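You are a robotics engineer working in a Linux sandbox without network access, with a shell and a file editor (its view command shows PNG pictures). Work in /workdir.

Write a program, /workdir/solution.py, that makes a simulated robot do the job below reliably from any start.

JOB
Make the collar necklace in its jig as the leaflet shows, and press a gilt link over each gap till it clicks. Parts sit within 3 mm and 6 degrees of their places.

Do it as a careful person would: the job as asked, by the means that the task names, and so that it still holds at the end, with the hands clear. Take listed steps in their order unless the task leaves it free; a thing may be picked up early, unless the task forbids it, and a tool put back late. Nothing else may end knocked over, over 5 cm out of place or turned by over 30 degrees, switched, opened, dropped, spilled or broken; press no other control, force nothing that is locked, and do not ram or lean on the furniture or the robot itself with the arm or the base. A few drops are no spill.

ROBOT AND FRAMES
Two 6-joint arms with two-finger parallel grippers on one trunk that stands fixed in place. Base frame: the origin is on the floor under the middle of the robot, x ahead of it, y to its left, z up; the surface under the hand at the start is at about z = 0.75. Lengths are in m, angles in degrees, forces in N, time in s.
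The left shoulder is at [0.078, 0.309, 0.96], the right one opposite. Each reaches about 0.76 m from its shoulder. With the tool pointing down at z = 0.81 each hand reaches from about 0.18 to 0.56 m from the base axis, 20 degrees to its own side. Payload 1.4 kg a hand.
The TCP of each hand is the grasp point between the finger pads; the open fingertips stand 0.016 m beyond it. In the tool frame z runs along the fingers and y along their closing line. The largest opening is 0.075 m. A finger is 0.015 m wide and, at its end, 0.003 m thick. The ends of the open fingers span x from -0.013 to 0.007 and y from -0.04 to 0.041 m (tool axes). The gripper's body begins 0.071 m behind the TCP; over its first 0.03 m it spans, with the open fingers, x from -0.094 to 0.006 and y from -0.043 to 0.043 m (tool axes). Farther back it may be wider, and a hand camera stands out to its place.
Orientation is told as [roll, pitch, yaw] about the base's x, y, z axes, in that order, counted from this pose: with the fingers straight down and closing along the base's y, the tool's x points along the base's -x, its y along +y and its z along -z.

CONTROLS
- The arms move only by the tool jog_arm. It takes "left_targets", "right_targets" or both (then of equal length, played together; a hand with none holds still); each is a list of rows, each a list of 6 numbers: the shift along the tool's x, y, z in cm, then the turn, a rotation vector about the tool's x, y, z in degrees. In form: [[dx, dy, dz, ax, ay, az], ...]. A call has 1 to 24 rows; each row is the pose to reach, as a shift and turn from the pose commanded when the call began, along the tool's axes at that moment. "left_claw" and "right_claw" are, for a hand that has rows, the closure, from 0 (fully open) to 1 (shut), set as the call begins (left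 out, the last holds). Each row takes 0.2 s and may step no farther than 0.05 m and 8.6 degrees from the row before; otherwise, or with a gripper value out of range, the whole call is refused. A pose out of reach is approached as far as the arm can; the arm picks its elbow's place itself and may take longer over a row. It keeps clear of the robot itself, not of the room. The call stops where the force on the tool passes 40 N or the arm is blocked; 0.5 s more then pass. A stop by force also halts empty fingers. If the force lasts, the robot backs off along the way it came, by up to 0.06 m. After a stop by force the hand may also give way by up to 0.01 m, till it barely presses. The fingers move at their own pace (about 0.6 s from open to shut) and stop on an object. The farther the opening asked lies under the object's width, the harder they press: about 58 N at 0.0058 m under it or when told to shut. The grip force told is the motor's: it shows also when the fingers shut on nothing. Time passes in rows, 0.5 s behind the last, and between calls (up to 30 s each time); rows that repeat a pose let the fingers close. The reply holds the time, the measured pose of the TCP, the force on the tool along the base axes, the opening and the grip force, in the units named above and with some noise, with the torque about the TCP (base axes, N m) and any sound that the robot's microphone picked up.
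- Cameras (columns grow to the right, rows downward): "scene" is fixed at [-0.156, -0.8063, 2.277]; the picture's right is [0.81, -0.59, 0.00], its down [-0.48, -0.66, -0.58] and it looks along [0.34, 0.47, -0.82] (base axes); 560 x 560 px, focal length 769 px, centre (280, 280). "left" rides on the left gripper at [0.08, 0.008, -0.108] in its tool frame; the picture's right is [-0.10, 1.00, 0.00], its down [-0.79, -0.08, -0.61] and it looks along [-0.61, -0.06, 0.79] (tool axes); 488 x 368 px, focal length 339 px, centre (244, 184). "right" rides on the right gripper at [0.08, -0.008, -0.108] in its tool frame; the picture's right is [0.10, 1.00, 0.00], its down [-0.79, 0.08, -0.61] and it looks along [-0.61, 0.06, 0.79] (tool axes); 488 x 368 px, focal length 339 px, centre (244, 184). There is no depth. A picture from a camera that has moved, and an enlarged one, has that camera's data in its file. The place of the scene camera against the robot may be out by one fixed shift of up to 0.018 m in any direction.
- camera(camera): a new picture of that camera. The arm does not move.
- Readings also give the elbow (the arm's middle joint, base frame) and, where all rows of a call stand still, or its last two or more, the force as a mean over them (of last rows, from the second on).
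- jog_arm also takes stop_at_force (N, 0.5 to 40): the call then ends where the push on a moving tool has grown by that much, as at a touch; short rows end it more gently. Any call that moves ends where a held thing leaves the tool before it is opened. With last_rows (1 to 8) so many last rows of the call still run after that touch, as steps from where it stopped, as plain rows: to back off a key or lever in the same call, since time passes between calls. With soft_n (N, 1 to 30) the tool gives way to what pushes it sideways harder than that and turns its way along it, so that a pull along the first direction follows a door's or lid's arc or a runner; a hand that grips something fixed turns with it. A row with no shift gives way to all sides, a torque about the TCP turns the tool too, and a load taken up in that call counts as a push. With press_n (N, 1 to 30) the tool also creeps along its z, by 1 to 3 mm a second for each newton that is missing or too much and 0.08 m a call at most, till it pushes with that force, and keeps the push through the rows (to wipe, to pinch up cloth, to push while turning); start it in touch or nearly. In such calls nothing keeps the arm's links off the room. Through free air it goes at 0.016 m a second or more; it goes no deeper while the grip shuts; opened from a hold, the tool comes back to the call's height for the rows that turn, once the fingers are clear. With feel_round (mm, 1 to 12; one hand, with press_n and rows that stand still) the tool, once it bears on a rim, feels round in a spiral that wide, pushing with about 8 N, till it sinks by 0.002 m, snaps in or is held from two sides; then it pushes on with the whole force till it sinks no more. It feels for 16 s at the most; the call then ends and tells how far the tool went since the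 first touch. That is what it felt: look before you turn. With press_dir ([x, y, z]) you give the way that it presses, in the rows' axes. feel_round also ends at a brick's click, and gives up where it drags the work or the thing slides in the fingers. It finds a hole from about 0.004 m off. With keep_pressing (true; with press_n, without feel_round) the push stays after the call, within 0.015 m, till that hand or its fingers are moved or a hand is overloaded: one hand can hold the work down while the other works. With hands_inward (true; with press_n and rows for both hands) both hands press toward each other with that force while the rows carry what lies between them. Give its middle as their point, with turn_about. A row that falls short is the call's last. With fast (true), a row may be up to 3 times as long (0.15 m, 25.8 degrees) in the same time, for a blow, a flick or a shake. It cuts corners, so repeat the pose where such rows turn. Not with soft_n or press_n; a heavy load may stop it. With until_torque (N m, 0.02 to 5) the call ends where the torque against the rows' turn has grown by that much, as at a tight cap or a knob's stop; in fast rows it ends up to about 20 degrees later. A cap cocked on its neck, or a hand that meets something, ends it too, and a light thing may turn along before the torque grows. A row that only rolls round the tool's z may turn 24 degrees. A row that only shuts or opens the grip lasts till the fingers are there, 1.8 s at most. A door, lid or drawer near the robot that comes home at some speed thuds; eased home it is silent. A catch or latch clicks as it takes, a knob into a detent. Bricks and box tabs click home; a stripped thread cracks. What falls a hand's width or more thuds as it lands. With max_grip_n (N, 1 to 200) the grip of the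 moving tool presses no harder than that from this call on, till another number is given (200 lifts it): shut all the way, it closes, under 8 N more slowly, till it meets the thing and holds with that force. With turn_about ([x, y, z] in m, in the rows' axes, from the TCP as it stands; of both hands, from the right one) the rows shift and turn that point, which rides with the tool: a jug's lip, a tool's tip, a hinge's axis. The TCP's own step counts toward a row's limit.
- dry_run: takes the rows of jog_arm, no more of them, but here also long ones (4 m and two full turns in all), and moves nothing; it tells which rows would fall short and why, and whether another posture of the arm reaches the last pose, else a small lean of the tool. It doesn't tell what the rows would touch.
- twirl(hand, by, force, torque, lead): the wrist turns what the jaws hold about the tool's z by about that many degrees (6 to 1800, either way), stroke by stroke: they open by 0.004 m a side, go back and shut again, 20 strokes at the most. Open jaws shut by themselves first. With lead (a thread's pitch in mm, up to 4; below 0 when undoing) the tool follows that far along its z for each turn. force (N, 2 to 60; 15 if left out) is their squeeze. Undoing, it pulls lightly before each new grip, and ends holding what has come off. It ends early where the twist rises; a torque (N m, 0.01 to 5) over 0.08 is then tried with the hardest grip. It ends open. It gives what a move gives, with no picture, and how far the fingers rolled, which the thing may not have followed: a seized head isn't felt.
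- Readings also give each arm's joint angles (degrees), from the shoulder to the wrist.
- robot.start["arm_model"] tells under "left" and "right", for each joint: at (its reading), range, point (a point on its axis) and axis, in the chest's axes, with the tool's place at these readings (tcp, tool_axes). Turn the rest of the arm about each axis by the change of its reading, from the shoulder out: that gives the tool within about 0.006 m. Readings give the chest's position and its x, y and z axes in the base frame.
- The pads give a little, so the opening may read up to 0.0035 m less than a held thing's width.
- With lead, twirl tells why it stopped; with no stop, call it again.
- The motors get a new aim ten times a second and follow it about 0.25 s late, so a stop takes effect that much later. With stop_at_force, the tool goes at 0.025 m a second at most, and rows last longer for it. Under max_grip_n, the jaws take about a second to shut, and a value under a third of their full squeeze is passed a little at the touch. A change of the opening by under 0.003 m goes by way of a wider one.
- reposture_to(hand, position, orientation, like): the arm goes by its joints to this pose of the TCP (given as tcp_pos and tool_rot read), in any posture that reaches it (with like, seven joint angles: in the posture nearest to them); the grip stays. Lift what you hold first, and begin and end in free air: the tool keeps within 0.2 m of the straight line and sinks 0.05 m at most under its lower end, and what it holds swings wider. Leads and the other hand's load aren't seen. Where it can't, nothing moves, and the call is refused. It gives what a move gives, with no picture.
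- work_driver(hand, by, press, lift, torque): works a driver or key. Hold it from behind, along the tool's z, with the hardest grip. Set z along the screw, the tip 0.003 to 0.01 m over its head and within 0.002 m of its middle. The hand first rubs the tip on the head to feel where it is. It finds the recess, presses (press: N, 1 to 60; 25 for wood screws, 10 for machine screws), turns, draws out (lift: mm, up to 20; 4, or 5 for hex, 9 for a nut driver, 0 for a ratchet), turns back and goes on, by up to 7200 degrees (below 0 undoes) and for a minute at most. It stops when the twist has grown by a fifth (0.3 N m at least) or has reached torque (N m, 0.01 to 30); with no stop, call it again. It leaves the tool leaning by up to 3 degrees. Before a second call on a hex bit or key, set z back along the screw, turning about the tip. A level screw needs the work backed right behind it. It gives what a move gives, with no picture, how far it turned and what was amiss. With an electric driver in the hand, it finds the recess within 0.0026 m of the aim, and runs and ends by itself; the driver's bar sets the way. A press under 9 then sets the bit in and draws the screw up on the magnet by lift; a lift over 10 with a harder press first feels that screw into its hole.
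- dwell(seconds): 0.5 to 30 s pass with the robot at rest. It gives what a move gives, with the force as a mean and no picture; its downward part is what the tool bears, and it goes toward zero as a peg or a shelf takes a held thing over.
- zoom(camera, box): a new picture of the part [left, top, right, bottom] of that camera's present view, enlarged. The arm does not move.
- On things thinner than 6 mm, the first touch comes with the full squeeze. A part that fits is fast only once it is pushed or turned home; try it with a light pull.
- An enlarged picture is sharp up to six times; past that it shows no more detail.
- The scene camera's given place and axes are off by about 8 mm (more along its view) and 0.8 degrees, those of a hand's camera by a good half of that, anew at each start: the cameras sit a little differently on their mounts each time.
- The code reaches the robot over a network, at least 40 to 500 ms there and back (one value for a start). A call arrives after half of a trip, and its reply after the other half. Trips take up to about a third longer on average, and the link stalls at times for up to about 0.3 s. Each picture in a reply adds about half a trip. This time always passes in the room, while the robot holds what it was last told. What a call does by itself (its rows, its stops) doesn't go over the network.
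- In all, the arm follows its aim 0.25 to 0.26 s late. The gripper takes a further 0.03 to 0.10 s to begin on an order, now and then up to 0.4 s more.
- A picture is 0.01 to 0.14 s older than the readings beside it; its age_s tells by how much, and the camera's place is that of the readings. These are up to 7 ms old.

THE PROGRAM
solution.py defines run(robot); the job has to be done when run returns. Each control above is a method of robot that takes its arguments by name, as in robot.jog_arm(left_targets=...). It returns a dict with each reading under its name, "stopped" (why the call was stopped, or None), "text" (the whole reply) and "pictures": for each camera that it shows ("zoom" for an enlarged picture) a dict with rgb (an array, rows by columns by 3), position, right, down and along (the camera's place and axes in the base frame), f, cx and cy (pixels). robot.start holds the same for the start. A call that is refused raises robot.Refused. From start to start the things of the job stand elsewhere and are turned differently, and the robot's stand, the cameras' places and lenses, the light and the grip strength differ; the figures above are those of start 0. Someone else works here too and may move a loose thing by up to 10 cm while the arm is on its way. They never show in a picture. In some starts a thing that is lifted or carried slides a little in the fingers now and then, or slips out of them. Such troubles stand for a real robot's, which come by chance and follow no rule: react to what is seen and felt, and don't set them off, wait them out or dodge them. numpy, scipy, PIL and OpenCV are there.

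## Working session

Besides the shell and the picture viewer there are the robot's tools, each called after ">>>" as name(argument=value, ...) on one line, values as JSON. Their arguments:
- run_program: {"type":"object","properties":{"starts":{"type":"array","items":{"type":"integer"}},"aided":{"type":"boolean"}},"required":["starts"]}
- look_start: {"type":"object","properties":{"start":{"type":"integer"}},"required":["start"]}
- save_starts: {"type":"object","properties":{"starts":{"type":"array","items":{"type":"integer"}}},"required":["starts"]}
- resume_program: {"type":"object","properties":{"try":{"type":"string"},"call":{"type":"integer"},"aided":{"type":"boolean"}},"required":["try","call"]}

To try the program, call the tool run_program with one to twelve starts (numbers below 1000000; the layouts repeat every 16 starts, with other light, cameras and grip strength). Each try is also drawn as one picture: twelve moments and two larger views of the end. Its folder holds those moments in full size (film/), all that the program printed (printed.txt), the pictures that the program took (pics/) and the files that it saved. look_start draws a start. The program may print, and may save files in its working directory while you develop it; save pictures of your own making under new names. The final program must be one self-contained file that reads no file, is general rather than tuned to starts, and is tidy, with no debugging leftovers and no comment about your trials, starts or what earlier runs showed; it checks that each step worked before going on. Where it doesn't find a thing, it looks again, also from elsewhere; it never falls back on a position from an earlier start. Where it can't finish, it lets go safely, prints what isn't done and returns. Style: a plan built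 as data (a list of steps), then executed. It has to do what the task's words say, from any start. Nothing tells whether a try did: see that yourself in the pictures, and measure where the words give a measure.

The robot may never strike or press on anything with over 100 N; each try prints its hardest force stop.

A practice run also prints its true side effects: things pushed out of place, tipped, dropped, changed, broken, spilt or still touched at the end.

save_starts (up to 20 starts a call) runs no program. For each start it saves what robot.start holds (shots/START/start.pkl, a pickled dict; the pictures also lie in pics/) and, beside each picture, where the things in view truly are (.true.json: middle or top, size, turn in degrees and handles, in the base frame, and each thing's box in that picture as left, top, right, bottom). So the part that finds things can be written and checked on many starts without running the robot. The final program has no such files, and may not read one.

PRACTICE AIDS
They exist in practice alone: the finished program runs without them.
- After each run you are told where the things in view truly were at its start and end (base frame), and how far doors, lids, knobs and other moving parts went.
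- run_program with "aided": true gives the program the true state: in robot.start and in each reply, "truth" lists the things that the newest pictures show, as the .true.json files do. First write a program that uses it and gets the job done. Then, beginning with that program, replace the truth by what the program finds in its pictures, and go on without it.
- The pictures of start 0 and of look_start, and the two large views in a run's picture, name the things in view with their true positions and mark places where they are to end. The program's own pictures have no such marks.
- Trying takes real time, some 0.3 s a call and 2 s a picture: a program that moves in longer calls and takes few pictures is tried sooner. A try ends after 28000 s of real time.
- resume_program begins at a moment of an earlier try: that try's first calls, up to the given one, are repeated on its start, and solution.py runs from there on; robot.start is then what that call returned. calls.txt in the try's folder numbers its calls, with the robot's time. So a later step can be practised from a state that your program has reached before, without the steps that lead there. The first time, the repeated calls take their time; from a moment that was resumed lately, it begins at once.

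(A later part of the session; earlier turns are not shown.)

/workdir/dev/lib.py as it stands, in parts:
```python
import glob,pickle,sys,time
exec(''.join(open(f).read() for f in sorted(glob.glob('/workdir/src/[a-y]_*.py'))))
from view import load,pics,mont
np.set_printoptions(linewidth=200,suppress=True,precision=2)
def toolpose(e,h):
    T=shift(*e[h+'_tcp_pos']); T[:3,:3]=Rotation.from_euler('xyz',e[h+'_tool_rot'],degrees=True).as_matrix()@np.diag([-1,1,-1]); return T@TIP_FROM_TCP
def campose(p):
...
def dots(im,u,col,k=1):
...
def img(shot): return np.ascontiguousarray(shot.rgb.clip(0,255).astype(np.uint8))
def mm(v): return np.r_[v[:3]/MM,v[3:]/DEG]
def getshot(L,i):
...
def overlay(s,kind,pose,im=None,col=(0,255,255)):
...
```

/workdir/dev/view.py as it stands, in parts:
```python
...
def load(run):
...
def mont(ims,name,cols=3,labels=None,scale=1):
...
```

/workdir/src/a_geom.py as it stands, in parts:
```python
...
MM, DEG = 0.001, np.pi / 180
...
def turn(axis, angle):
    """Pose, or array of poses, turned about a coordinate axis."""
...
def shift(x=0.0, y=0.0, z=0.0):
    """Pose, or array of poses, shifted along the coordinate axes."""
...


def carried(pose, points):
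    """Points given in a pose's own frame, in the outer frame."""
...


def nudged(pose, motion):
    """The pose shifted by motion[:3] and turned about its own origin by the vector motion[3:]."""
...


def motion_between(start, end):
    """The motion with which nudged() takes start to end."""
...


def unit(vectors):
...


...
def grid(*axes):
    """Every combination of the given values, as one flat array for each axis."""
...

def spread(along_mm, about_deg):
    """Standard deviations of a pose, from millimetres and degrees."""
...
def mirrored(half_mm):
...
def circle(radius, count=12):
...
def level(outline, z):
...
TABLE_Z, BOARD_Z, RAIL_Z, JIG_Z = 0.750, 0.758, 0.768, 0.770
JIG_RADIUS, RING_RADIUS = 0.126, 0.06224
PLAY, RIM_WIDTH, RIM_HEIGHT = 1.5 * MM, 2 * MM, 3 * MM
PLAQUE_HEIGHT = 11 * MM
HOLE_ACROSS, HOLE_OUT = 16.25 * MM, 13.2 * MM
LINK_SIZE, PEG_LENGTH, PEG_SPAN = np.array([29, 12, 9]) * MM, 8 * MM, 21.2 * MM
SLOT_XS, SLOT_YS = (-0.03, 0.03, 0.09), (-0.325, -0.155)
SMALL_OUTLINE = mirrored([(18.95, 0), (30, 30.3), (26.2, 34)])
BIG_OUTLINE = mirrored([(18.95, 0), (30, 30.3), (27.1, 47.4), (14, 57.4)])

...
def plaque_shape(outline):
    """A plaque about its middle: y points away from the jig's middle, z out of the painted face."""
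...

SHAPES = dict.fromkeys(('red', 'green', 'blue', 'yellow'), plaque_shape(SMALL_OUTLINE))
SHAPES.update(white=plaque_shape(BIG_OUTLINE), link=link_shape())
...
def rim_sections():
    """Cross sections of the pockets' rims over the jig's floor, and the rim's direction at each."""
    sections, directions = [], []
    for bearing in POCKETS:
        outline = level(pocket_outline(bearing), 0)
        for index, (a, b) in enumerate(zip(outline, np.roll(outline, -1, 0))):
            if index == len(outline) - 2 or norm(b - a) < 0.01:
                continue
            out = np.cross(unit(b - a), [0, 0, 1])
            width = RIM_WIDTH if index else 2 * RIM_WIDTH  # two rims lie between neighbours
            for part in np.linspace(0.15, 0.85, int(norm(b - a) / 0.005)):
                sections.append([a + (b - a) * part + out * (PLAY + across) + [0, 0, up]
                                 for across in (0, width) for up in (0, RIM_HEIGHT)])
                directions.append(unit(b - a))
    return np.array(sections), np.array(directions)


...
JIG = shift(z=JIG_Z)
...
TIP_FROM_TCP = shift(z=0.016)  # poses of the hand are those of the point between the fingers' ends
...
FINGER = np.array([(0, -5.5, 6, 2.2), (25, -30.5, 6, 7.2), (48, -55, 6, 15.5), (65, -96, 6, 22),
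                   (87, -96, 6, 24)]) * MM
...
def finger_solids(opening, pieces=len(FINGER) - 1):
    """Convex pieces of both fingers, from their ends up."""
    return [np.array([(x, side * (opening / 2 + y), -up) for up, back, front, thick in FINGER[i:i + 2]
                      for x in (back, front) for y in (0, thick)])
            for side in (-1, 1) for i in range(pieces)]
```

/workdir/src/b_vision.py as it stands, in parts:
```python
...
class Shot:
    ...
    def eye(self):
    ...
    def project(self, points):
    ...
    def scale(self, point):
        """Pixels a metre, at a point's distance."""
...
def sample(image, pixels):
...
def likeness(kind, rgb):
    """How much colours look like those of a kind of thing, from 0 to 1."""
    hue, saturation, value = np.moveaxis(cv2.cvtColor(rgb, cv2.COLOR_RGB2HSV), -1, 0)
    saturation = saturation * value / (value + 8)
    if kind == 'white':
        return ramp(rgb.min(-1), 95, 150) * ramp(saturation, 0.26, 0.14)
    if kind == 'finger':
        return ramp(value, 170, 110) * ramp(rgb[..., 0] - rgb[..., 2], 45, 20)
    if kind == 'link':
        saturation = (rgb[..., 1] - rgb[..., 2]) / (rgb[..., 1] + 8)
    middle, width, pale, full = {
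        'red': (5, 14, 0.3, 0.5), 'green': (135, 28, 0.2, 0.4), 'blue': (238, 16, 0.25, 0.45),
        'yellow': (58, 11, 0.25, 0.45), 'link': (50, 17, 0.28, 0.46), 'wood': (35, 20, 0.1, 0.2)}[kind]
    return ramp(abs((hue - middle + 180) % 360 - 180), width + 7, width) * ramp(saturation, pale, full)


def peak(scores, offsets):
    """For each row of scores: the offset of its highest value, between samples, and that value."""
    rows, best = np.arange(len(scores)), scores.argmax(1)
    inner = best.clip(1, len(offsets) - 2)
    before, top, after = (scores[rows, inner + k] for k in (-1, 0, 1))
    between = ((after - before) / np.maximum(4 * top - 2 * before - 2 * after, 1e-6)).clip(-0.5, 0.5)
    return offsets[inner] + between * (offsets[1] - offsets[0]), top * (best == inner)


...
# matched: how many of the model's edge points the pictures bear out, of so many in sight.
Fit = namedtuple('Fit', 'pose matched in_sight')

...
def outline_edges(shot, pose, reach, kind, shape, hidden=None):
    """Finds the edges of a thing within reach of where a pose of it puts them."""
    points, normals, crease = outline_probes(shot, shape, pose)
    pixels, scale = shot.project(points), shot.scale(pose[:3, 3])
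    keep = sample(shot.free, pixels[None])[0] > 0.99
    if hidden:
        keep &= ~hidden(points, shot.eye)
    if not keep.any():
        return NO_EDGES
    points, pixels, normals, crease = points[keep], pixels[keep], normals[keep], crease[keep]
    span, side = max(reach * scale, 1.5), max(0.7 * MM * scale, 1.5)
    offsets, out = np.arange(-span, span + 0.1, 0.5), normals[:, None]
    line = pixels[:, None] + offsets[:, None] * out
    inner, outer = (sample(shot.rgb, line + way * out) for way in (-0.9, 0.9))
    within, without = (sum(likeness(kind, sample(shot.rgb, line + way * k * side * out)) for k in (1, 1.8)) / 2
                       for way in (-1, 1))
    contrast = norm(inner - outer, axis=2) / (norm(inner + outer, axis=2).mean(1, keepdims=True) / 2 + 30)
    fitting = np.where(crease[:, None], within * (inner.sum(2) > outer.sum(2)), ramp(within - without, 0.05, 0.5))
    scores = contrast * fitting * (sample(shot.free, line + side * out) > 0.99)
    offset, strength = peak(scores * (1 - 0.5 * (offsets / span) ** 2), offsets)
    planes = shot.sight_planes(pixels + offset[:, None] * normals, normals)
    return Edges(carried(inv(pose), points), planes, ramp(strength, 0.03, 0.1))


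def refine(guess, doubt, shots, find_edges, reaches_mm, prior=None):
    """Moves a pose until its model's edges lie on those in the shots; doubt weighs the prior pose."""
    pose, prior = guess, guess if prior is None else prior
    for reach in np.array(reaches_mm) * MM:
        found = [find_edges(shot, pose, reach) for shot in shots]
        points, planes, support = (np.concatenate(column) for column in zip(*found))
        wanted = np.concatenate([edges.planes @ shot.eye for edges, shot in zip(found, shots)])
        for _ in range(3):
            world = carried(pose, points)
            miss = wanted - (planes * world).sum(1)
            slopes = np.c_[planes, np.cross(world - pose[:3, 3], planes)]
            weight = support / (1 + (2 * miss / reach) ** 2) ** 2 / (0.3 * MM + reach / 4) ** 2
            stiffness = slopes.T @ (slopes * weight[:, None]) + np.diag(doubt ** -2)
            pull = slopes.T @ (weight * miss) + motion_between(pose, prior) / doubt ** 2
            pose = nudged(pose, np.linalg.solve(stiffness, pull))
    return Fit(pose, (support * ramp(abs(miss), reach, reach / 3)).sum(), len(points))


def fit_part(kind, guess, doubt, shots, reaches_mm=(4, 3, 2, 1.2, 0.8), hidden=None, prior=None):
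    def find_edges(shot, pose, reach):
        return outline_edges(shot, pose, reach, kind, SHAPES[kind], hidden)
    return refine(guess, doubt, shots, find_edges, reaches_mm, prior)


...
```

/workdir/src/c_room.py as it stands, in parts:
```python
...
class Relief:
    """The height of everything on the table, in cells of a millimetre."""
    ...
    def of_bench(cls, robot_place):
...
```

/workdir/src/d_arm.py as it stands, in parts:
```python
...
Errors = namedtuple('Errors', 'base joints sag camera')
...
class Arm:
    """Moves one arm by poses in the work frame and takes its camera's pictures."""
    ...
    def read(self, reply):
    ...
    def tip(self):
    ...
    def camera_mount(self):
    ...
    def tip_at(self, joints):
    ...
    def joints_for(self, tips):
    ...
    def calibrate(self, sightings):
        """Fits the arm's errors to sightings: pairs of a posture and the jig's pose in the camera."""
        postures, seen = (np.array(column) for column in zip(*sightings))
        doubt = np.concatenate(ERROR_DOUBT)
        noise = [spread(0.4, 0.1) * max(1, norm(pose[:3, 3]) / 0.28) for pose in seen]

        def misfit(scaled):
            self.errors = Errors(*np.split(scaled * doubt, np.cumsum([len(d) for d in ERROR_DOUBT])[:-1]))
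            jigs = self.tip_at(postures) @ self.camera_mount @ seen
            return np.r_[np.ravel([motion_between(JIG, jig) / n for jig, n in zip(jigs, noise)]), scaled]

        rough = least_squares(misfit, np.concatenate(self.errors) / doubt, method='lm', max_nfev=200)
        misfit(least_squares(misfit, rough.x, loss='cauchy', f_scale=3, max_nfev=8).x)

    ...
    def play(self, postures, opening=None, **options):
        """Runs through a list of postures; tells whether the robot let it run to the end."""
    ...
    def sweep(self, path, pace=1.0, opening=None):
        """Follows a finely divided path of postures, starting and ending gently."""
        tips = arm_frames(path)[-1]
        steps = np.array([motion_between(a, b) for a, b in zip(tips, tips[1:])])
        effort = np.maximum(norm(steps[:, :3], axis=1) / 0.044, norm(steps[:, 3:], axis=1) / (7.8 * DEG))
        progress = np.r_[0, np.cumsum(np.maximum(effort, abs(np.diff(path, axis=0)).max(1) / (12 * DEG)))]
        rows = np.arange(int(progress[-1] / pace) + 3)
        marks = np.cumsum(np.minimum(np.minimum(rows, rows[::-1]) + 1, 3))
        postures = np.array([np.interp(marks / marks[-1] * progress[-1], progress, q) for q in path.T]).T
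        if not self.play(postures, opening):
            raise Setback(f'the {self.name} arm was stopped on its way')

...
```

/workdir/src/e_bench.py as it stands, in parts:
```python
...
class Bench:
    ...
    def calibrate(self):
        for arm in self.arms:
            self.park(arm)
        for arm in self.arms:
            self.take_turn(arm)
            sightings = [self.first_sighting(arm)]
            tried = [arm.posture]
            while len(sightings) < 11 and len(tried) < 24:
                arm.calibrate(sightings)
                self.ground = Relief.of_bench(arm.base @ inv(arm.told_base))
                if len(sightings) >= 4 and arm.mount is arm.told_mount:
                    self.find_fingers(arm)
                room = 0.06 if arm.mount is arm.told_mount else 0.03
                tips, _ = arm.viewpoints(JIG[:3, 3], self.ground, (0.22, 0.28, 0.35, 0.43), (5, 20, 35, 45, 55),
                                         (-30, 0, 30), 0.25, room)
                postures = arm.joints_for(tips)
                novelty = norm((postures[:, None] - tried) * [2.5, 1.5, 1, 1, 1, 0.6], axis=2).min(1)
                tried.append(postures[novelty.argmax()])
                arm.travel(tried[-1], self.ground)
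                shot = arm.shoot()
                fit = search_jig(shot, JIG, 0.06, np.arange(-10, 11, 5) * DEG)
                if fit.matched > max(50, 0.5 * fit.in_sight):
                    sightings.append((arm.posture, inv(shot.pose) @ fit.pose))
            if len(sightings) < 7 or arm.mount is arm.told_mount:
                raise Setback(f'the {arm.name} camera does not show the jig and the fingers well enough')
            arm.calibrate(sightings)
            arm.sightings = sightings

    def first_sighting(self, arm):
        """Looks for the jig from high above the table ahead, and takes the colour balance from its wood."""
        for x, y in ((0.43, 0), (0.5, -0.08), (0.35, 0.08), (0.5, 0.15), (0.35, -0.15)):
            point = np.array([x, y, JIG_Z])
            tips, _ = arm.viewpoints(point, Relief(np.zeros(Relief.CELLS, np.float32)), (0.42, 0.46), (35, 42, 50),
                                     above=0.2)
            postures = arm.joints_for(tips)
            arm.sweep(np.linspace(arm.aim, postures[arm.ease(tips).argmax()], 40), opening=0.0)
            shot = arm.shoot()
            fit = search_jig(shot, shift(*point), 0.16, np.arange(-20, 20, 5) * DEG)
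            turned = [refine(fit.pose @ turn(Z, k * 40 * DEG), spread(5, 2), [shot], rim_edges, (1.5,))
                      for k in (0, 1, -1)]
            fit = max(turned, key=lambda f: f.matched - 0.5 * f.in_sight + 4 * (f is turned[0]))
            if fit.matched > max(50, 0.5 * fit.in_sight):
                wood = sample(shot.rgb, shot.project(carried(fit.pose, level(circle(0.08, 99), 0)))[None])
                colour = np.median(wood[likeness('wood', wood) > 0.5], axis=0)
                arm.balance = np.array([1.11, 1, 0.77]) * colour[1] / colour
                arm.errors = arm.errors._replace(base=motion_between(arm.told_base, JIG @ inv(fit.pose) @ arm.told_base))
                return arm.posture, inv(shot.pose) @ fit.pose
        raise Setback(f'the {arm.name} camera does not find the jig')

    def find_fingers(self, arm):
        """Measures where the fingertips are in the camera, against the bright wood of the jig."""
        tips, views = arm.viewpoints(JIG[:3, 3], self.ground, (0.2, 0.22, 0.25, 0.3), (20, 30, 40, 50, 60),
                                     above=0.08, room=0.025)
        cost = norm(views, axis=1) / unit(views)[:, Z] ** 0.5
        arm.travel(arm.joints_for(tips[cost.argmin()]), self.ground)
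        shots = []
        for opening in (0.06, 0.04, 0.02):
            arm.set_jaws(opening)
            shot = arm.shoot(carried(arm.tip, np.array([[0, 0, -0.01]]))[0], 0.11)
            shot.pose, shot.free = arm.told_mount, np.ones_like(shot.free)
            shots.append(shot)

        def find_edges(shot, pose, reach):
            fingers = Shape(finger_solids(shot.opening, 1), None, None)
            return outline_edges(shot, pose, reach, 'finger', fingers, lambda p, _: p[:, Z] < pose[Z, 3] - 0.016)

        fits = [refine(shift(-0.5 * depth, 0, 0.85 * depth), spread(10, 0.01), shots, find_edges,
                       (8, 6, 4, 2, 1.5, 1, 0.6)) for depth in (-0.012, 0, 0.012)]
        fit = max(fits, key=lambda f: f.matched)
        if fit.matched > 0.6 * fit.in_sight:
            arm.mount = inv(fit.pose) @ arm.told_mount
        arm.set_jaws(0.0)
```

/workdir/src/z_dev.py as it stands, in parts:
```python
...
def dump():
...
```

```bash
cd /workdir/dev; cat > ed.py <<'E'
def sub(f,*pairs):
    import glob
    p=glob.glob('/workdir/src/'+f+'_*.py')[0]; s=open(p).read()
    for a,b in zip(pairs[::2],pairs[1::2]):
        assert s.count(a)==1,(s.count(a),a); s=s.replace(a,b)
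    open(p,'w').write(s)
E
python3 - <<'E'
from ed import sub
sub('a',"0.126, 0.06224","0.126, 0.062","1.5 * MM, 2 * MM, 3 * MM","0.9 * MM, 2.3 * MM, 2.8 * MM",
"[(18.95, 0), (30, 30.3), (26.2, 34)]","[(18.95, 0), (30, 30.3), (26.2, 33.8)]","(27.1, 47.4), (14, 57.4)","(27, 46.8), (14, 56.8)",
"width = RIM_WIDTH if index else 2 * RIM_WIDTH  # two rims lie between neighbours","width = RIM_WIDTH if index else 2 * (-a @ out - PLAY)  # the rim between neighbours fills the gap",
"side * (opening / 2 + y), -up) for up, back, front, thick in FINGER","side * (opening / 2 + 0.2 * MM + y), -up) for up, back, front, thick in FINGER")
sub('b',"'pose matched in_sight')","'pose matched in_sight stiffness')","len(points))\n\n\ndef fit_part","len(points), stiffness)\n\n\ndef fit_part")
sub('d','''sightings: pairs of a posture and the jig's pose in the camera."""
        postures, seen = (''','''sightings: a posture, the jig's pose in the camera and how firm that is."""
        postures, seen, firmness = (''',
"        noise = [spread(0.4, 0.1) * max(1, norm(pose[:3, 3]) / 0.28) for pose in seen]\n","        weights = np.linalg.cholesky(inv(inv(firmness) + np.diag(spread(0.3, 0.06) ** 2)))\n",
"motion_between(JIG, jig) / n for jig, n in zip(jigs, noise)","motion_between(JIG, jig) @ w for jig, w in zip(jigs, weights)",
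"if not self.play(postures, opening):","if not self.play([*postures, postures[-1]], opening):")
sub('e',"sightings.append((arm.posture, inv(shot.pose) @ fit.pose))","sightings.append((arm.posture, inv(shot.pose) @ fit.pose, fit.stiffness))",
"return arm.posture, inv(shot.pose) @ fit.pose","return arm.posture, inv(shot.pose) @ fit.pose, fit.stiffness",
"""        fits = [refine(shift(-0.5 * depth, 0, 0.85 * depth), spread(10, 0.01), shots, find_edges,
                       (8, 6, 4, 2, 1.5, 1, 0.6)) for depth in (-0.012, 0, 0.012)]
        fit = max(fits, key=lambda f: f.matched)
""","""        fit = refine(np.eye(4), spread(10, 0.01), shots, find_edges, (12, 8, 6, 4, 2, 1.5, 1, 0.6))
""")
open('/workdir/src/b_vision.py','a').write('''def resting_ways(kind):
    """The ways a part can lie on a level surface: for each, its poses at all yaws."""
    if kind != 'link':
        return [turn(Z, np.arange(0, 360, 10) * DEG) @ shift(z=PLAQUE_HEIGHT / 2)]
    return [turn(Z, np.arange(0, span, 12) * DEG) @ shift(z=height) @ turn(X, roll * DEG)
            for roll, span, height in ((0, 180, LINK_SIZE[Z] / 2 + PEG_LENGTH), (90, 180, LINK_SIZE[Y] / 2),
                                       (-90, 180, LINK_SIZE[Y] / 2), (180, 180, LINK_SIZE[Z] / 2))]


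def best_overlay(kind, poses, shots, radius):
    """Of poses that differ in yaw only, the one whose outline covers the kind's colour best, shifted there."""
    shape, middle = SHAPES[kind], poses[0, :3, 3]
    ticks = np.arange(-radius, radius + 1e-6, 1.5 * MM)
    rises = np.arange(-9, 13, 3) * MM if len(shots) > 1 else [0]
    moves = np.array(grid(ticks, ticks, rises)).T
    scores = np.zeros((len(poses), len(moves))) - abs(moves[:, Z]) / MM
    half = int(norm(shape.size) / 2 / MM) + 8
    for shot in shots:
        cell, centre = shot.scale(middle) * MM, shot.project(middle)
        spots = ((shot.project(middle + moves) - centre) / cell).round().astype(int)
        reach = abs(spots).max()
        pixels = centre + cell * np.dstack(np.meshgrid(*[np.arange(-reach - half, reach + half + 1)] * 2))
        evidence = (likeness(kind, sample(shot.rgb, pixels)) - 0.4) * sample(shot.free, pixels)
        for score, pose in zip(scores, poses):
            mask = np.zeros((2 * half + 1,) * 2, np.float32)
            for solid in [shape.top] if kind == 'white' else shape.solids:
                corners = (shot.project(carried(pose, solid)) - centre) / cell + half
                cv2.fillConvexPoly(mask, cv2.convexHull(corners.round().astype(np.int32)), 1)
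            mask -= 0.3 * cv2.dilate(mask, np.ones((7, 7), np.uint8))
            match = cv2.matchTemplate(np.float32(evidence), mask, cv2.TM_CCORR)
            score += match[spots[:, 1] + reach, spots[:, 0] + reach]
    which, move = np.unravel_index(scores.argmax(), scores.shape)
    return shift(*moves[move]) @ poses[which]


def merit(fit):
    return fit.matched - 0.5 * fit.in_sight


def recognise(kind, spot, shots, hidden, radius=0.012):
    """The pose of a part that lies near a spot of a surface, whichever way up."""
    doubt = spread(8, 10) if len(shots) > 1 else spread(np.array([8, 8, 1]), np.array([2, 2, 10]))
    fits = [fit_part(kind, best_overlay(kind, shift(*spot) @ poses, shots, radius), doubt, shots, hidden=hidden)
            for poses in resting_ways(kind)]
    return max(fits, key=merit)


''')
E
cat > t9.py <<'E'
from lib import *
# recalibrate offline and store the close-ups with good poses
D=[]
for st in (17,18,23,30):
    L=load(f'012_start{st}'); F=[f for f in L['fits'] if f['who']=='search_jig']
    class R: start=L['start']
    for name,S,mount,err in L['states']:
        old=Arm(R,name,1 if name=='left' else -1); old.errors=Errors(*err); a=Arm(R,name,old.side); a.errors=Errors(*err); a.mount=shift(.0006,0,-.001)@mount; S2=[]
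        for q,K in S:
            f=min(F,key=lambda f:norm(inv(f['cams'][0])@f['pose']-K)); s=getshot(L,f['shots'][0]); s.pose=JIG@inv(K)
            g=refine(JIG,spread(30,10),[s],rim_edges,(6,4,2.5,1.5,1.2)); S2.append((q,inv(s.pose)@g.pose,g.stiffness))
        t=time.time(); a.calibrate(S2); print(st,name,np.std([mm(motion_between(JIG,a.tip_at(q)@a.camera_mount@K)) for q,K,_ in S2],0),mm(a.errors.base),round(time.time()-t,2))
        for t,P,idx in L['looks']:
            if ('painted' in t['name'])!=(name=='left'): continue
            sh=[getshot(L,i) for i in idx]
            for s in sh: s.tip=a.tip_at(old.joints_for(s.tip)); s.pose=s.tip@a.camera_mount
            kind='link' if 'link' in t['name'] else 'white' if 'centre' in t['name'] else max(('red','green','blue','yellow'),key=lambda k:likeness(k,sample(sh[0].rgb,sh[0].project(P+level(circle(.013),0))[None])).sum())
            D.append((st,kind,t,P,sh))
pickle.dump(D,open('D.pkl','wb'))
E
python3 t9.py; cat > t10.py <<'E'
from lib import *
D=pickle.load(open('D.pkl','rb')); g=Relief.of_bench(shift(-.6)); ims=[];lab=[];O=[]
for n,(st,kind,t,P,sh) in enumerate(D):
    if (kind=='link')!=(sys.argv[1]=='link') or not sh: continue
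    spot=P+[.003,-.003,0]; spot[2]=min(g.height(P),.758); t0=time.time(); f=recognise(kind,spot,sh,g.hides); T=f.pose
    yaw=np.degrees(np.arctan2(T[1,0],T[0,0])); tilt=np.degrees(np.arccos(T[2,2]))
    print(n,st,kind,(P/MM).round(),((T[:3,3]-P)/MM).round(1),round((yaw-t['yaw']+180)%360-180,1),t['tilt'],round(tilt,1),round(f.matched/f.in_sight,2),f.in_sight); O.append((n,T))
    for s in sh:
        c=s.project(T[:3,3]).astype(int); r=90 if kind=='link' else 150; im=cv2.copyMakeBorder(overlay(s,kind,T),r,r,r,r,0); ims.append(im[c[1]:c[1]+2*r,c[0]:c[0]+2*r]); lab.append(n)
print(time.time()-t0); pickle.dump(O,open(f'O{sys.argv[1]}.pkl','wb'))
mont(ims,'a',12,lab,.85 if sys.argv[1]=='link' else .5)
E
python3 t10.py plaque
```

```text
17 left [0.52 0.27 0.36 0.09 0.08 0.07] [-449.33   51.62   -2.04    0.26   -0.31   -0.3 ] 0.25
17 right [0.47 0.43 0.39 0.09 0.12 0.09] [-459.55   49.82   -1.67   -0.04   -0.78   -0.03] 0.35
18 left [0.44 0.25 0.38 0.09 0.14 0.09] [-360.01   98.55    2.71    0.48   -1.1    -0.21] 0.32
18 right [0.44 0.33 0.21 0.1  0.09 0.07] [-363.65  100.88   -0.2     0.05   -0.91    0.46] 0.26
23 left [0.44 0.38 0.31 0.11 0.1  0.11] [-507.33   52.05    0.2     0.38   -0.05   -0.16] 0.3
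23 right [0.27 0.24 0.24 0.09 0.08 0.07] [-503.25   47.75   -3.24    0.08   -1.18    0.02] 0.22
30 left [0.46 0.32 0.36 0.09 0.12 0.06] [-513.13   47.71   -0.59    0.1    -0.43   -0.3 ] 0.27
30 right [0.29 0.41 0.22 0.12 0.1  0.07] [-500.36   45.4    -1.87   -0.3    -0.48    0.35] 0.23
0 17 red [-44. 366. 763.] [-1.4  1.4  3.1] -0.8 0 1.5 0.77 321
1 17 green [106. 362. 763.] [0.7 1.5 1.6] 0.4 0 0.4 0.97 353
2 17 blue [-167.  212.  763.] [-0.7  1.3  1. ] 0.4 0 1.6 0.87 311
3 17 yellow [ 46. 186. 763.] [0.3 0.6 1.2] 0.3 0 0.9 0.92 337
4 17 yellow [-156.  323.  763.] [0.  1.9 1.5] -0.0 0 0.8 0.95 336
5 17 blue [-56. 174. 763.] [-0.3  0.7  1.4] -0.3 0 1.7 0.9 346
6 17 green [-171.  135.  763.] [-0.6  1.5  1.1] 0.5 0 1.5 0.88 310
7 17 red [ 60. 271. 763.] [0.4 0.7 1.8] -0.7 0 0.8 0.88 319
8 17 white [-143. -289.  763.] [-0.8  0.5  0.7] -0.3 0 1.0 0.87 373
16 18 green [ 86. 190. 763.] [0.6 1.4 2.1] -0.2 0 1.2 0.9 316
17 18 blue [-80. 278. 763.] [-0.5  2.1  2. ] 0.3 0 1.3 0.9 321
18 18 yellow [ 31. 277. 763.] [-0.6  1.3  1.4] 0.3 0 1.0 0.87 332
19 18 yellow [-50. 190. 763.] [-0.6  1.6  1.4] -0.2 0 0.8 0.93 315
20 18 blue [ 33. 379. 762.] [0.1 2.3 0.8] 0.4 12 11.2 0.93 282
21 18 red [126. 347. 763.] [-0.5  1.7  2.5] 0.3 0 0.6 0.97 298
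22 18 white [-103. -260.  763.] [-0.8  0.5  1.4] -110.6 0 4.1 0.76 89
31 23 red [-70. 271. 763.] [-1.3  1.8  2.3] -0.1 0 3.1 0.68 329
32 23 green [ 86. 190. 763.] [-1.7  1.6  1.3] 0.3 0 1.4 0.84 345
33 23 blue [-149.  356.  763.] [-0.6  2.5  2.5] -0.2 0 3.7 0.64 340
34 23 yellow [-23. 185. 763.] [-0.1  1.   1.2] 0.3 0 1.1 0.92 343
35 23 yellow [-75. 386. 761.] [-0.1  1.8 -3. ] 1.6 11 8.6 0.51 293
36 23 blue [  9. 374. 762.] [-0.4  2.4 -0.4] 0.1 22 6.0 0.74 274
37 23 green [-118.  190.  763.] [-0.9  0.8  2.3] -0.3 0 0.6 0.91 319
38 23 red [ 62. 321. 763.] [-0.4  1.6  1.4] -0.3 0 1.4 0.83 327
39 23 white [-155. -236.  763.] [-2.6 -1.8  1.5] -0.2 0 1.0 0.71 355
47 30 red [-89. 178. 763.] [-1.9  0.9  0.7] -0.1 0 2.2 0.86 311
48 30 green [ 86. 190. 763.] [0.2 0.2 0.7] 0.1 0 0.8 0.96 346
49 30 blue [-34. 389. 755.] [-0.3  0.5  0.8] 0.1 0 1.1 0.81 287
50 30 yellow [ 13. 176. 763.] [-0.6 -0.3  1.3] 0.7 0 0.6 0.93 321
51 30 yellow [-118.  297.  763.] [-1.6 -0.   0.7] -0.2 0 1.2 0.91 293
52 30 blue [-180.  144.  762.] [-1.9  1.2  0.2] -0.1 22 19.5 0.78 305
53 30 green [-170.  342.  763.] [-2.3  0.9  0.2] -0.2 0 4.8 0.71 341
54 30 red [117. 281. 763.] [-0.2 -0.   1.7] 0.4 0 1.1 0.82 350
55 30 white [ -90. -203.  763.] [-1.1 -0.3  2.7] 0.2 0 0.8 0.58 379
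0.15185093879699707Traceback (most recent call last):
  File "/workdir/dev/t10.py", line 11, in <module>
    mont(ims,'a',12,lab,.85 if sys.argv[1]=='link' else .5)
    ~~~~^^^^^^^^^^^^^^^^^^^^^^^^^^^^^^^^^^^^^^^^^^^^^^^^^^^
  File "/workdir/dev/view.py", line 8, in mont
    if scale!=1: ims=[cv2.resize(i,None,fx=scale,fy=scale,interpolation=cv2.INTER_AREA) for i in ims]
                      ~~~~~~~~~~^^^^^^^^^^^^^^^^^^^^^^^^^^^^^^^^^^^^^^^^^^^^^^^^^^^^^^^
cv2.error: OpenCV(4.12.0) /io/opencv/modules/imgproc/src/resize.cpp:4208: error: (-215:Assertion failed) !ssize.empty() in function 'resize'
```

View /workdir/pics/a.png

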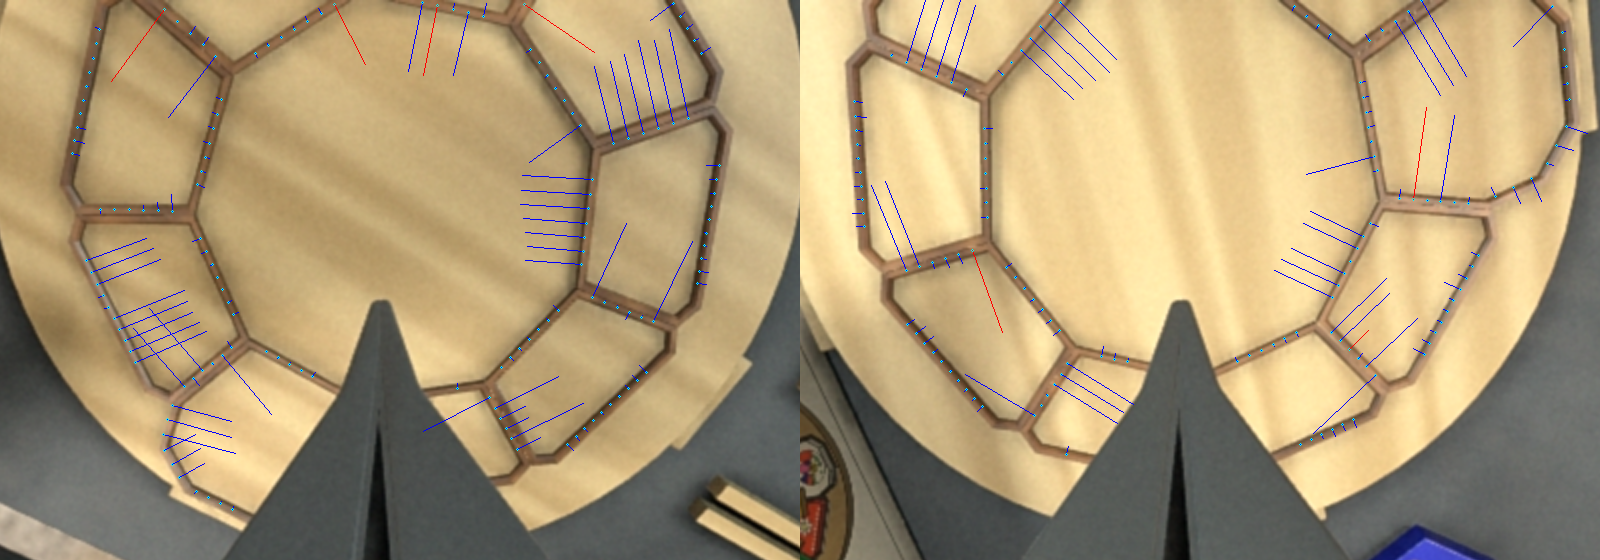

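```bash
cd /workdir/dev; cat >> lib.py <<'E'
def crop(im,c,r):
    c=np.clip(c,0,[im.shape[1],im.shape[0]]).astype(int); return cv2.copyMakeBorder(im,r,r,r,r,0)[c[1]:c[1]+2*r,c[0]:c[0]+2*r]
E
sed -i 's/^        c=s.project.*/        ims.append(crop(overlay(s,kind,T),s.project(T[:3,3]),90 if kind=="link" else 150)); lab.append(n)/; s/^mont.*/sel=eval(sys.argv[2]) if len(sys.argv)>2 else lab; mont([i for i,l in zip(ims,lab) if l in sel],"a",int(sys.argv[3]),[l for l in lab if l in sel],float(sys.argv[4]))/' t10.py; python3 t10.py plaque "(0,22,31,33,35,36,39,53,55)" 6 .9 >/dev/null
cat > t11.py <<'E'
from lib import *
D=pickle.load(open('D.pkl','rb')); g=Relief.of_bench(shift(-.6))
O=pickle.load(open('Oplaque.pkl','rb'))
def cost(kinds,half,h):
    import lib; lib.PLAQUE_HEIGHT=h*MM; sh=plaque_shape(mirrored(half)); c=[];z=[]
    for k in kinds: SHAPES[k]=sh
    for n,T in O:
        st,kind,t,P,S=D[n]
        if kind in kinds and n not in(22,35,36,52,20):
            for s in S:
                f=fit_part(kind,T,spread(2,1),[s],(2,1.2,.8),g.hides,prior=shift(*T[:3,3])@turn(Z,t['yaw']*DEG)); e=outline_edges(s,f.pose,.8*MM,kind,sh,g.hides); r=((s.eye-carried(f.pose,e.points))*e.planes).sum(1)/MM
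                c.append(np.mean(e.support/(1+(r/.2)**2))); z.append((f.pose[:3,3]-P*[1.004,1.004,1]-[0,0,.0005])@unit(s.eye-P)/MM)
    return np.mean(c).round(4),np.mean(z).round(2),np.std(z).round(2)
for kinds,x,mk in ((('red','green','blue','yellow'),[18.95,30.3,26.2,33.8,11],lambda x:[(x[0],0),(30,x[1]),(x[2],x[3])]),(('white',),[18.95,30.3,27,46.8,14,56.8,11],lambda x:[(x[0],0),(30,x[1]),(x[2],x[3]),(x[4],x[5])])):
    x=np.array(x,float); b=cost(kinds,mk(x),x[-1]); print(b)
    for st in (.4,.2):
        for i in range(len(x)):
            for d in (st,-st):
                ok=False
                while True:
                    y=x.copy(); y[i]+=d; c=cost(kinds,mk(y),y[-1])
                    if c[0]>b[0]: b,x,ok=c,y,True
                    else: break
                if ok: break
        print(x,b)
E
python3 t11.py
```

```text
(np.float64(0.8133), np.float64(-1.18), np.float64(0.86))
[18.95 29.9  25.8  34.2  10.6 ] (np.float64(0.8503), np.float64(-1.54), np.float64(0.6))
[18.95 30.1  26.   34.2  10.6 ] (np.float64(0.8637), np.float64(-1.59), np.float64(0.61))
(np.float64(0.7443), np.float64(-1.09), np.float64(0.92))
[18.95 30.3  27.   46.8  14.4  57.2  14.2 ] (np.float64(0.8503), np.float64(-2.87), np.float64(0.81))
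[18.95 30.3  27.2  47.   14.2  57.2  14.  ] (np.float64(0.8807), np.float64(-2.92), np.float64(0.75))
```

View /workdir/pics/a.png

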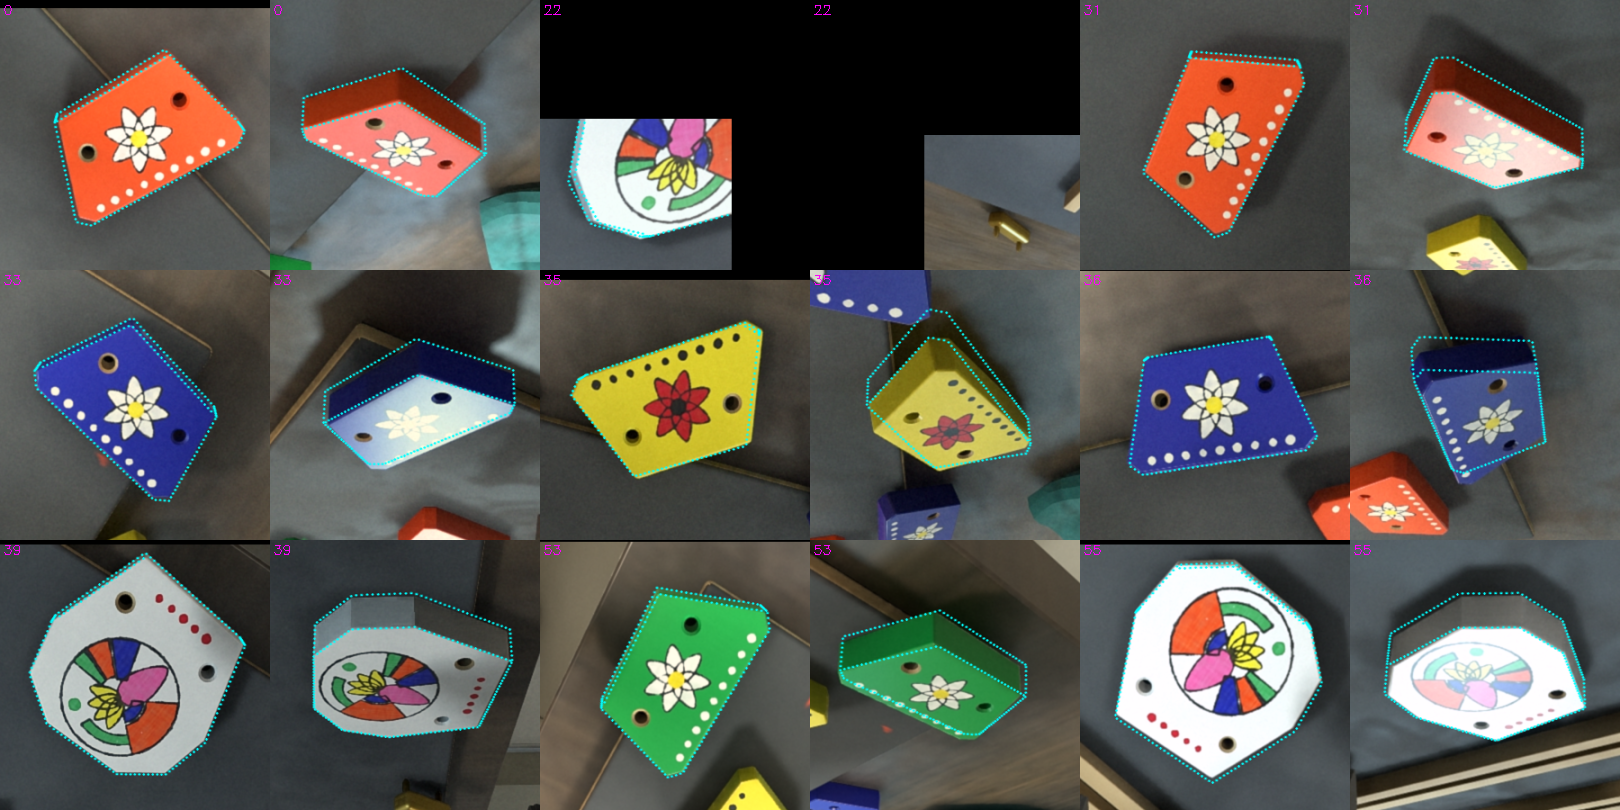

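```bash
cd /workdir/dev; python3 - <<'E'
from ed import sub
sub('a',"0.126, 0.062","0.126, 0.0618","[(18.95, 0), (30, 30.3), (26.2, 33.8)]","[(18.8, 0), (29.8, 29.9), (25.8, 33.95)]","[(18.95, 0), (30, 30.3), (27, 46.8), (14, 56.8)]","[(18.8, 0), (29.8, 29.9), (27, 46.7), (14.1, 56.8)]","PLAQUE_HEIGHT = 11 * MM","PLAQUE_HEIGHT = 10.8 * MM")
sub('b',"'yellow': (58, 11, 0.25, 0.45)","'yellow': (57, 12, 0.28, 0.48)",
"""    within, without = (sum(likeness(kind, sample(shot.rgb, line + way * k * side * out)) for k in (1, 1.8)) / 2
                       for way in (-1, 1))
""","""    within, without = (sum(surface_likeness(kind, sample(shot.rgb, line + way * k * side * out)) for k in (1, 2)) / 2
                       for way in (-1, 1))
""",
"def peak(",'''def surface_likeness(kind, rgb):
    """As likeness(), but a plaque's paint may also be paled by a sheen."""
    if kind not in PAINTS:
        return likeness(kind, rgb)
    sheen = (rgb.min(-1, keepdims=True) - 90).clip(0) * (0.5 if kind == 'yellow' else 1)
    paled = np.maximum(likeness(kind, rgb - sheen), likeness('white', rgb) * (1 - likeness('wood', rgb)))
    return np.maximum(likeness(kind, rgb), paled)


def peak(''',
"""    fits = [fit_part(kind, best_overlay(kind, shift(*spot) @ poses, shots, radius), doubt, shots, hidden=hidden)
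            for poses in resting_ways(kind)]
    return max(fits, key=merit)
""","""    guesses = [best_overlay(kind, shift(*spot) @ poses, shots, radius) for poses in resting_ways(kind)]
    best = max((fit_part(kind, guess, doubt, shots, hidden=hidden) for guess in guesses), key=merit)
    if len(shots) > 1 and best.matched < 0.85 * best.in_sight:  # it may lean on something
        leaning = [nudged(best.pose, np.r_[0, 0, 0, way, 0]) for way in circle(14 * DEG, 4)]
        best = max([best] + [fit_part(kind, guess, doubt, shots, hidden=hidden) for guess in leaning], key=merit)
    return best
""","reaches_mm=(4, 3, 2, 1.2, 0.8)","reaches_mm=(5, 4, 3, 2, 1.3, 1)")
sub('a',"SHAPES = dict.fromkeys(('red', 'green', 'blue', 'yellow'), plaque","PAINTS = ('red', 'green', 'blue', 'yellow')\nSHAPES = dict.fromkeys(PAINTS, plaque")
from lib import *
L=load('012_start18')
for i,(n,k,r) in enumerate(L['calls']):
    if n=='jog_arm':
        t=r['text']; j=t.find('clock')
        if r['stopped'] or j>20: print(i,r['stopped'],t[:j],r['right_tcp_pos'],r['right_tool_rot'])
print(L['calls'][5][2]['text'][:100]); print([x[2] for x in L['looks']][:2],L['shots'][40][-1])
for i in (91,93): print(L['calls'][i][2]['right_tcp_pos'],L['calls'][i][2]['right_tool_rot'],L['calls'][i+1][1])
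E
python3 t10.py plaque "()" 6 .9 2>/dev/null | awk '$(NF-1)<0.86 || $(NF-3)>0' ; python3 t10.py link "range(99)" 12 .85
```

```text
taken
[[39, 40], [41, 42]] 95
[0.3637, -0.3187, 0.8644] [-12.6, 14.0, 65.7] {'camera': 'right', 'box': [224, 0, 488, 198]}
[0.3367, -0.3153, 0.8555] [-0.4, -39.6, -51.1] {'camera': 'right', 'box': [0, 0, 374, 282]}
0 17 red [-44. 366. 763.] [-1.2  1.4  3. ] -0.6 0 1.3 0.83 319
20 18 blue [ 33. 379. 762.] [0.1 2.3 0.9] 0.4 12 11.5 0.94 280
22 18 white [-103. -260.  763.] [-0.5  0.4  3.2] -110.7 0 5.3 0.77 88
33 23 blue [-149.  356.  763.] [-0.7  2.3  4.1] -1.4 0 2.4 0.83 339
35 23 yellow [-75. 386. 761.] [-0.1  2.7  1.2] -0.2 11 9.0 0.86 306
36 23 blue [  9. 374. 762.] [-0.4  2.2  1.2] 0.3 22 21.3 0.98 273
39 23 white [-155. -236.  763.] [-2.7 -1.9  1.7] -0.1 0 1.0 0.78 353
49 30 blue [-34. 389. 755.] [-0.4  0.5  0.9] 0.3 0 0.8 0.82 285
52 30 blue [-180.  144.  762.] [-1.6  0.8 -0.1] 0.1 22 20.1 0.87 302
53 30 green [-170.  342.  763.] [-2.5  1.2  1.9] 0.8 0 3.5 0.78 328
55 30 white [ -90. -203.  763.] [-1.7 -0.8  2.6] -0.4 0 2.8 0.64 376
0.49321675300598145
9 17 link [ 121. -232.  766.] [0.8 0.3 4.4] 160.2 0 0.9 0.9 133
10 17 link [ 107. -356.  766.] [0.8 0.3 5.4] -20.5 0 1.4 0.95 131
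11 17 link [  55. -231.  764.] [ 1.5 -1.5  0.6] -179.6 90 94.9 0.86 149
12 17 link [ -11. -283.  766.] [-0.   0.7  3.8] -19.6 0 2.7 0.96 124
13 17 link [-166. -209.  766.] [-1.3 -0.8  5.5] 158.6 0 2.9 0.97 129
14 17 link [  59. -379.  761.] [ 2.9 -1.6  0.9] 3.9 99 99.7 0.89 149
15 17 link [ -61. -217.  764.] [-3.9 -0.3  0.3] 0.5 90 86.9 0.89 147
23 18 link [ 154. -255.  758.] [-0.  -1.3  2.5] 164.4 0 85.7 0.82 50
24 18 link [  99. -359.  766.] [-0.7 -2.6  3.4] 158.3 0 1.6 0.85 107
25 18 link [  51. -267.  766.] [-1.1 -4.8  0.5] 158.7 0 2.2 0.97 63
26 18 link [ -48. -399.  758.] [  9. -15.  -2.] -40.0 180 90.0 nan 0
27 18 link [  31. -354.  766.] [-1.1 -2.7 -1.6] 160.5 0 90.0 0.92 15
28 18 link [-120. -324.  766.] [ 15.  -15.    4.5] -41.0 0 0.0 nan 0
29 18 link [ -89. -173.  766.] [-0.  -0.3  4.4] 159.6 0 0.8 0.97 109
30 18 link [  -9. -184.  766.] [ 0.1 -2.3 -4.2] -160.8 180 176.3 0.86 107
40 23 link [ 188. -346.  761.] [ 1.  -0.5 -0.7] 21.3 169 171.5 0.89 75
41 23 link [ 100. -158.  768.] [1.3 0.3 4. ] 159.9 13 11.0 0.9 140
42 23 link [ 165. -236.  756.] [ 4.8 -0.3 -0. ] 179.6 90 92.1 0.92 143
43 23 link [-163. -142.  766.] [-1.6 -1.1  4.4] 158.5 0 1.2 0.9 131
44 23 link [ -73. -251.  766.] [-1.4 -1.5 -2.2] 18.9 180 12.2 0.87 115
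45 23 link [  -2. -384.  758.] [-0.9 -1.4  5.1] -21.7 0 4.0 0.92 134
46 23 link [-124. -348.  766.] [-0.9 -0.5  3.8] 160.6 0 0.5 0.84 128
56 30 link [ 176. -236.  758.] [ 2.8 -2.1 -4.7] -159.2 180 177.2 0.99 148
57 30 link [  97. -156.  768.] [ 0.7 -0.3  3.4] 160.0 0 3.1 0.86 135
58 30 link [ 127. -354.  766.] [2.5 0.1 5.6] -20.3 0 6.6 0.65 139
59 30 link [  30. -180.  768.] [ 0.2 -1.1  4.7] 160.0 0 0.7 0.96 127
60 30 link [ -60. -306.  766.] [ 0.6 -2.   5.8] -21.0 0 1.1 0.89 132
61 30 link [-193. -160.  758.] [ 0.  -0.  -4.4] -160.2 180 2.5 0.73 116
62 30 link [  55. -327.  766.] [ 0.9 -0.7  4.5] -20.6 0 2.0 0.91 132
0.20694971084594727/workdir/dev/t10.py:7: RuntimeWarning: invalid value encountered in scalar divide
  print(n,st,kind,(P/MM).round(),((T[:3,3]-P)/MM).round(1),round((yaw-t['yaw']+180)%360-180,1),t['tilt'],round(tilt,1),round(f.matched/f.in_sight,2),f.in_sight); O.append((n,T))
```

View /workdir/pics/a.png

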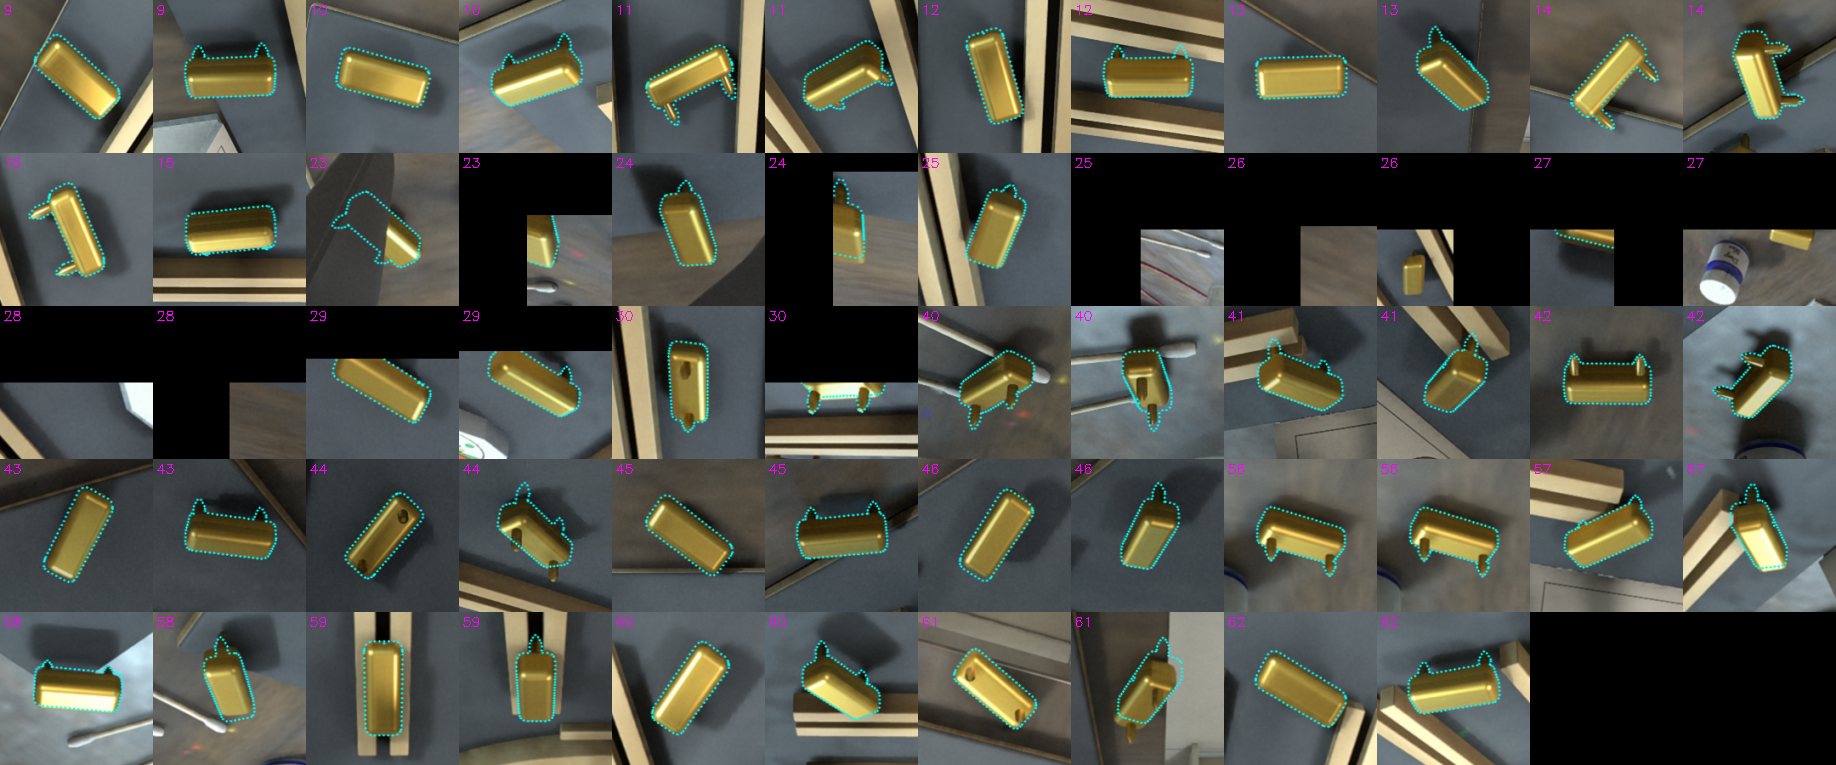

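```bash
cd /workdir/dev; cat > chk.py <<'E'
from lib import *
import re
for run in sys.argv[1:]:
  L=load(run); C={h:toolpose(L['start'],h)@inv(TIP_FROM_TCP) for h in('left','right')}; last={h:0 for h in C}; seen=set()
  for i,(n,k,r) in enumerate(L['calls']):
    if n!='jog_arm': continue
    odd=[l for l in r['text'].split('\n') if not re.match('clock|left|right|chest|truth',l)]
    for h in C:
        if h+'_targets' in k:
            C[h]=C[h]@nudged(np.eye(4),np.array(k[h+'_targets'][-1])*spread(10,1)); m=mm(motion_between(C[h],toolpose(r,h)@inv(TIP_FROM_TCP)))
            if (norm(m[:3])>8 and last[h]<8) or odd: print(run,i,h,m,r[h+'_joint angles'],len(k[h+'_targets']),r['clock'],odd[:3],[x for x in r if x not in L['calls'][0][2]])
            last[h]=norm(m[:3])
E
python3 chk.py 012_start17 012_start18 012_start23 012_start30 | cut -c1-400 | head -20
```

```text
012_start18 53 right [-1.01  9.11 -0.51  1.6   2.41 -4.15] [76.7, -41.0, 0.0, 134.0, 72.1, 118.2, 27.5] 18 111.0 [] ['right hand out of reach, approached as far as the arm can', "right joints allow a turn about the tool's z of"]
```

```bash
cd /workdir/dev; python3 - <<'E'
from lib import *
L=load('012_start18')
for i in (53,55): print([l for l in L['calls'][i][2]['text'].split('\n') if l.startswith('right') and not 'wrist' in l])
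print(L['calls'][51][2]['right_joint angles'])
C=toolpose(L['start'],'right')@inv(TIP_FROM_TCP)
for i,(n,k,r) in enumerate(L['calls'][:66]):
    if 'right_targets' in k:
        C=C@nudged(np.eye(4),np.array(k['right_targets'][-1])*spread(10,1)); 
        if i>50: print(i,C[:3,3]*1000,mm(motion_between(C,toolpose(r,'right')@inv(TIP_FROM_TCP))))
        if i==53: C=toolpose(r,'right')@inv(TIP_FROM_TCP)
E
```

```text
['right_tcp_pos: [0.1456, -0.2013, 0.9735]', 'right_tool_rot: [-18.6, -25.9, 49.8]', 'right_grip_width: 0.0', 'right_grasp_force: 36.5', 'right_joint angles: [76.7, -41.0, 0.0, 134.0, 72.1, 118.2, 27.5]', 'right_elbow: [0.025, -0.4491, 1.159]', "right hand out of reach, approached as far as the arm can: row 17 (row 17: the arm would meet the robot's body; short by 0.004 m and 2.0 degrees)", "right joints allow a turn about the tool's z of: [100.0, 0.0]"]
['right_tcp_pos: [0.3642, -0.0781, 0.8609]', 'right_tool_rot: [5.4, 16.3, 98.1]', 'right_grip_width: 0.0', 'right_grasp_force: 36.2', 'right_joint angles: [45.4, 46.6, 0.0, 71.5, 76.3, 99.5, -50.7]', 'right_elbow: [0.2089, -0.149, 1.141]', "right joints allow a turn about the tool's z of: [170.0, -60.0]"]Traceback (most recent call last):
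  File "<stdin>", line 4, in <module>
KeyError: 'right_joint angles'
```

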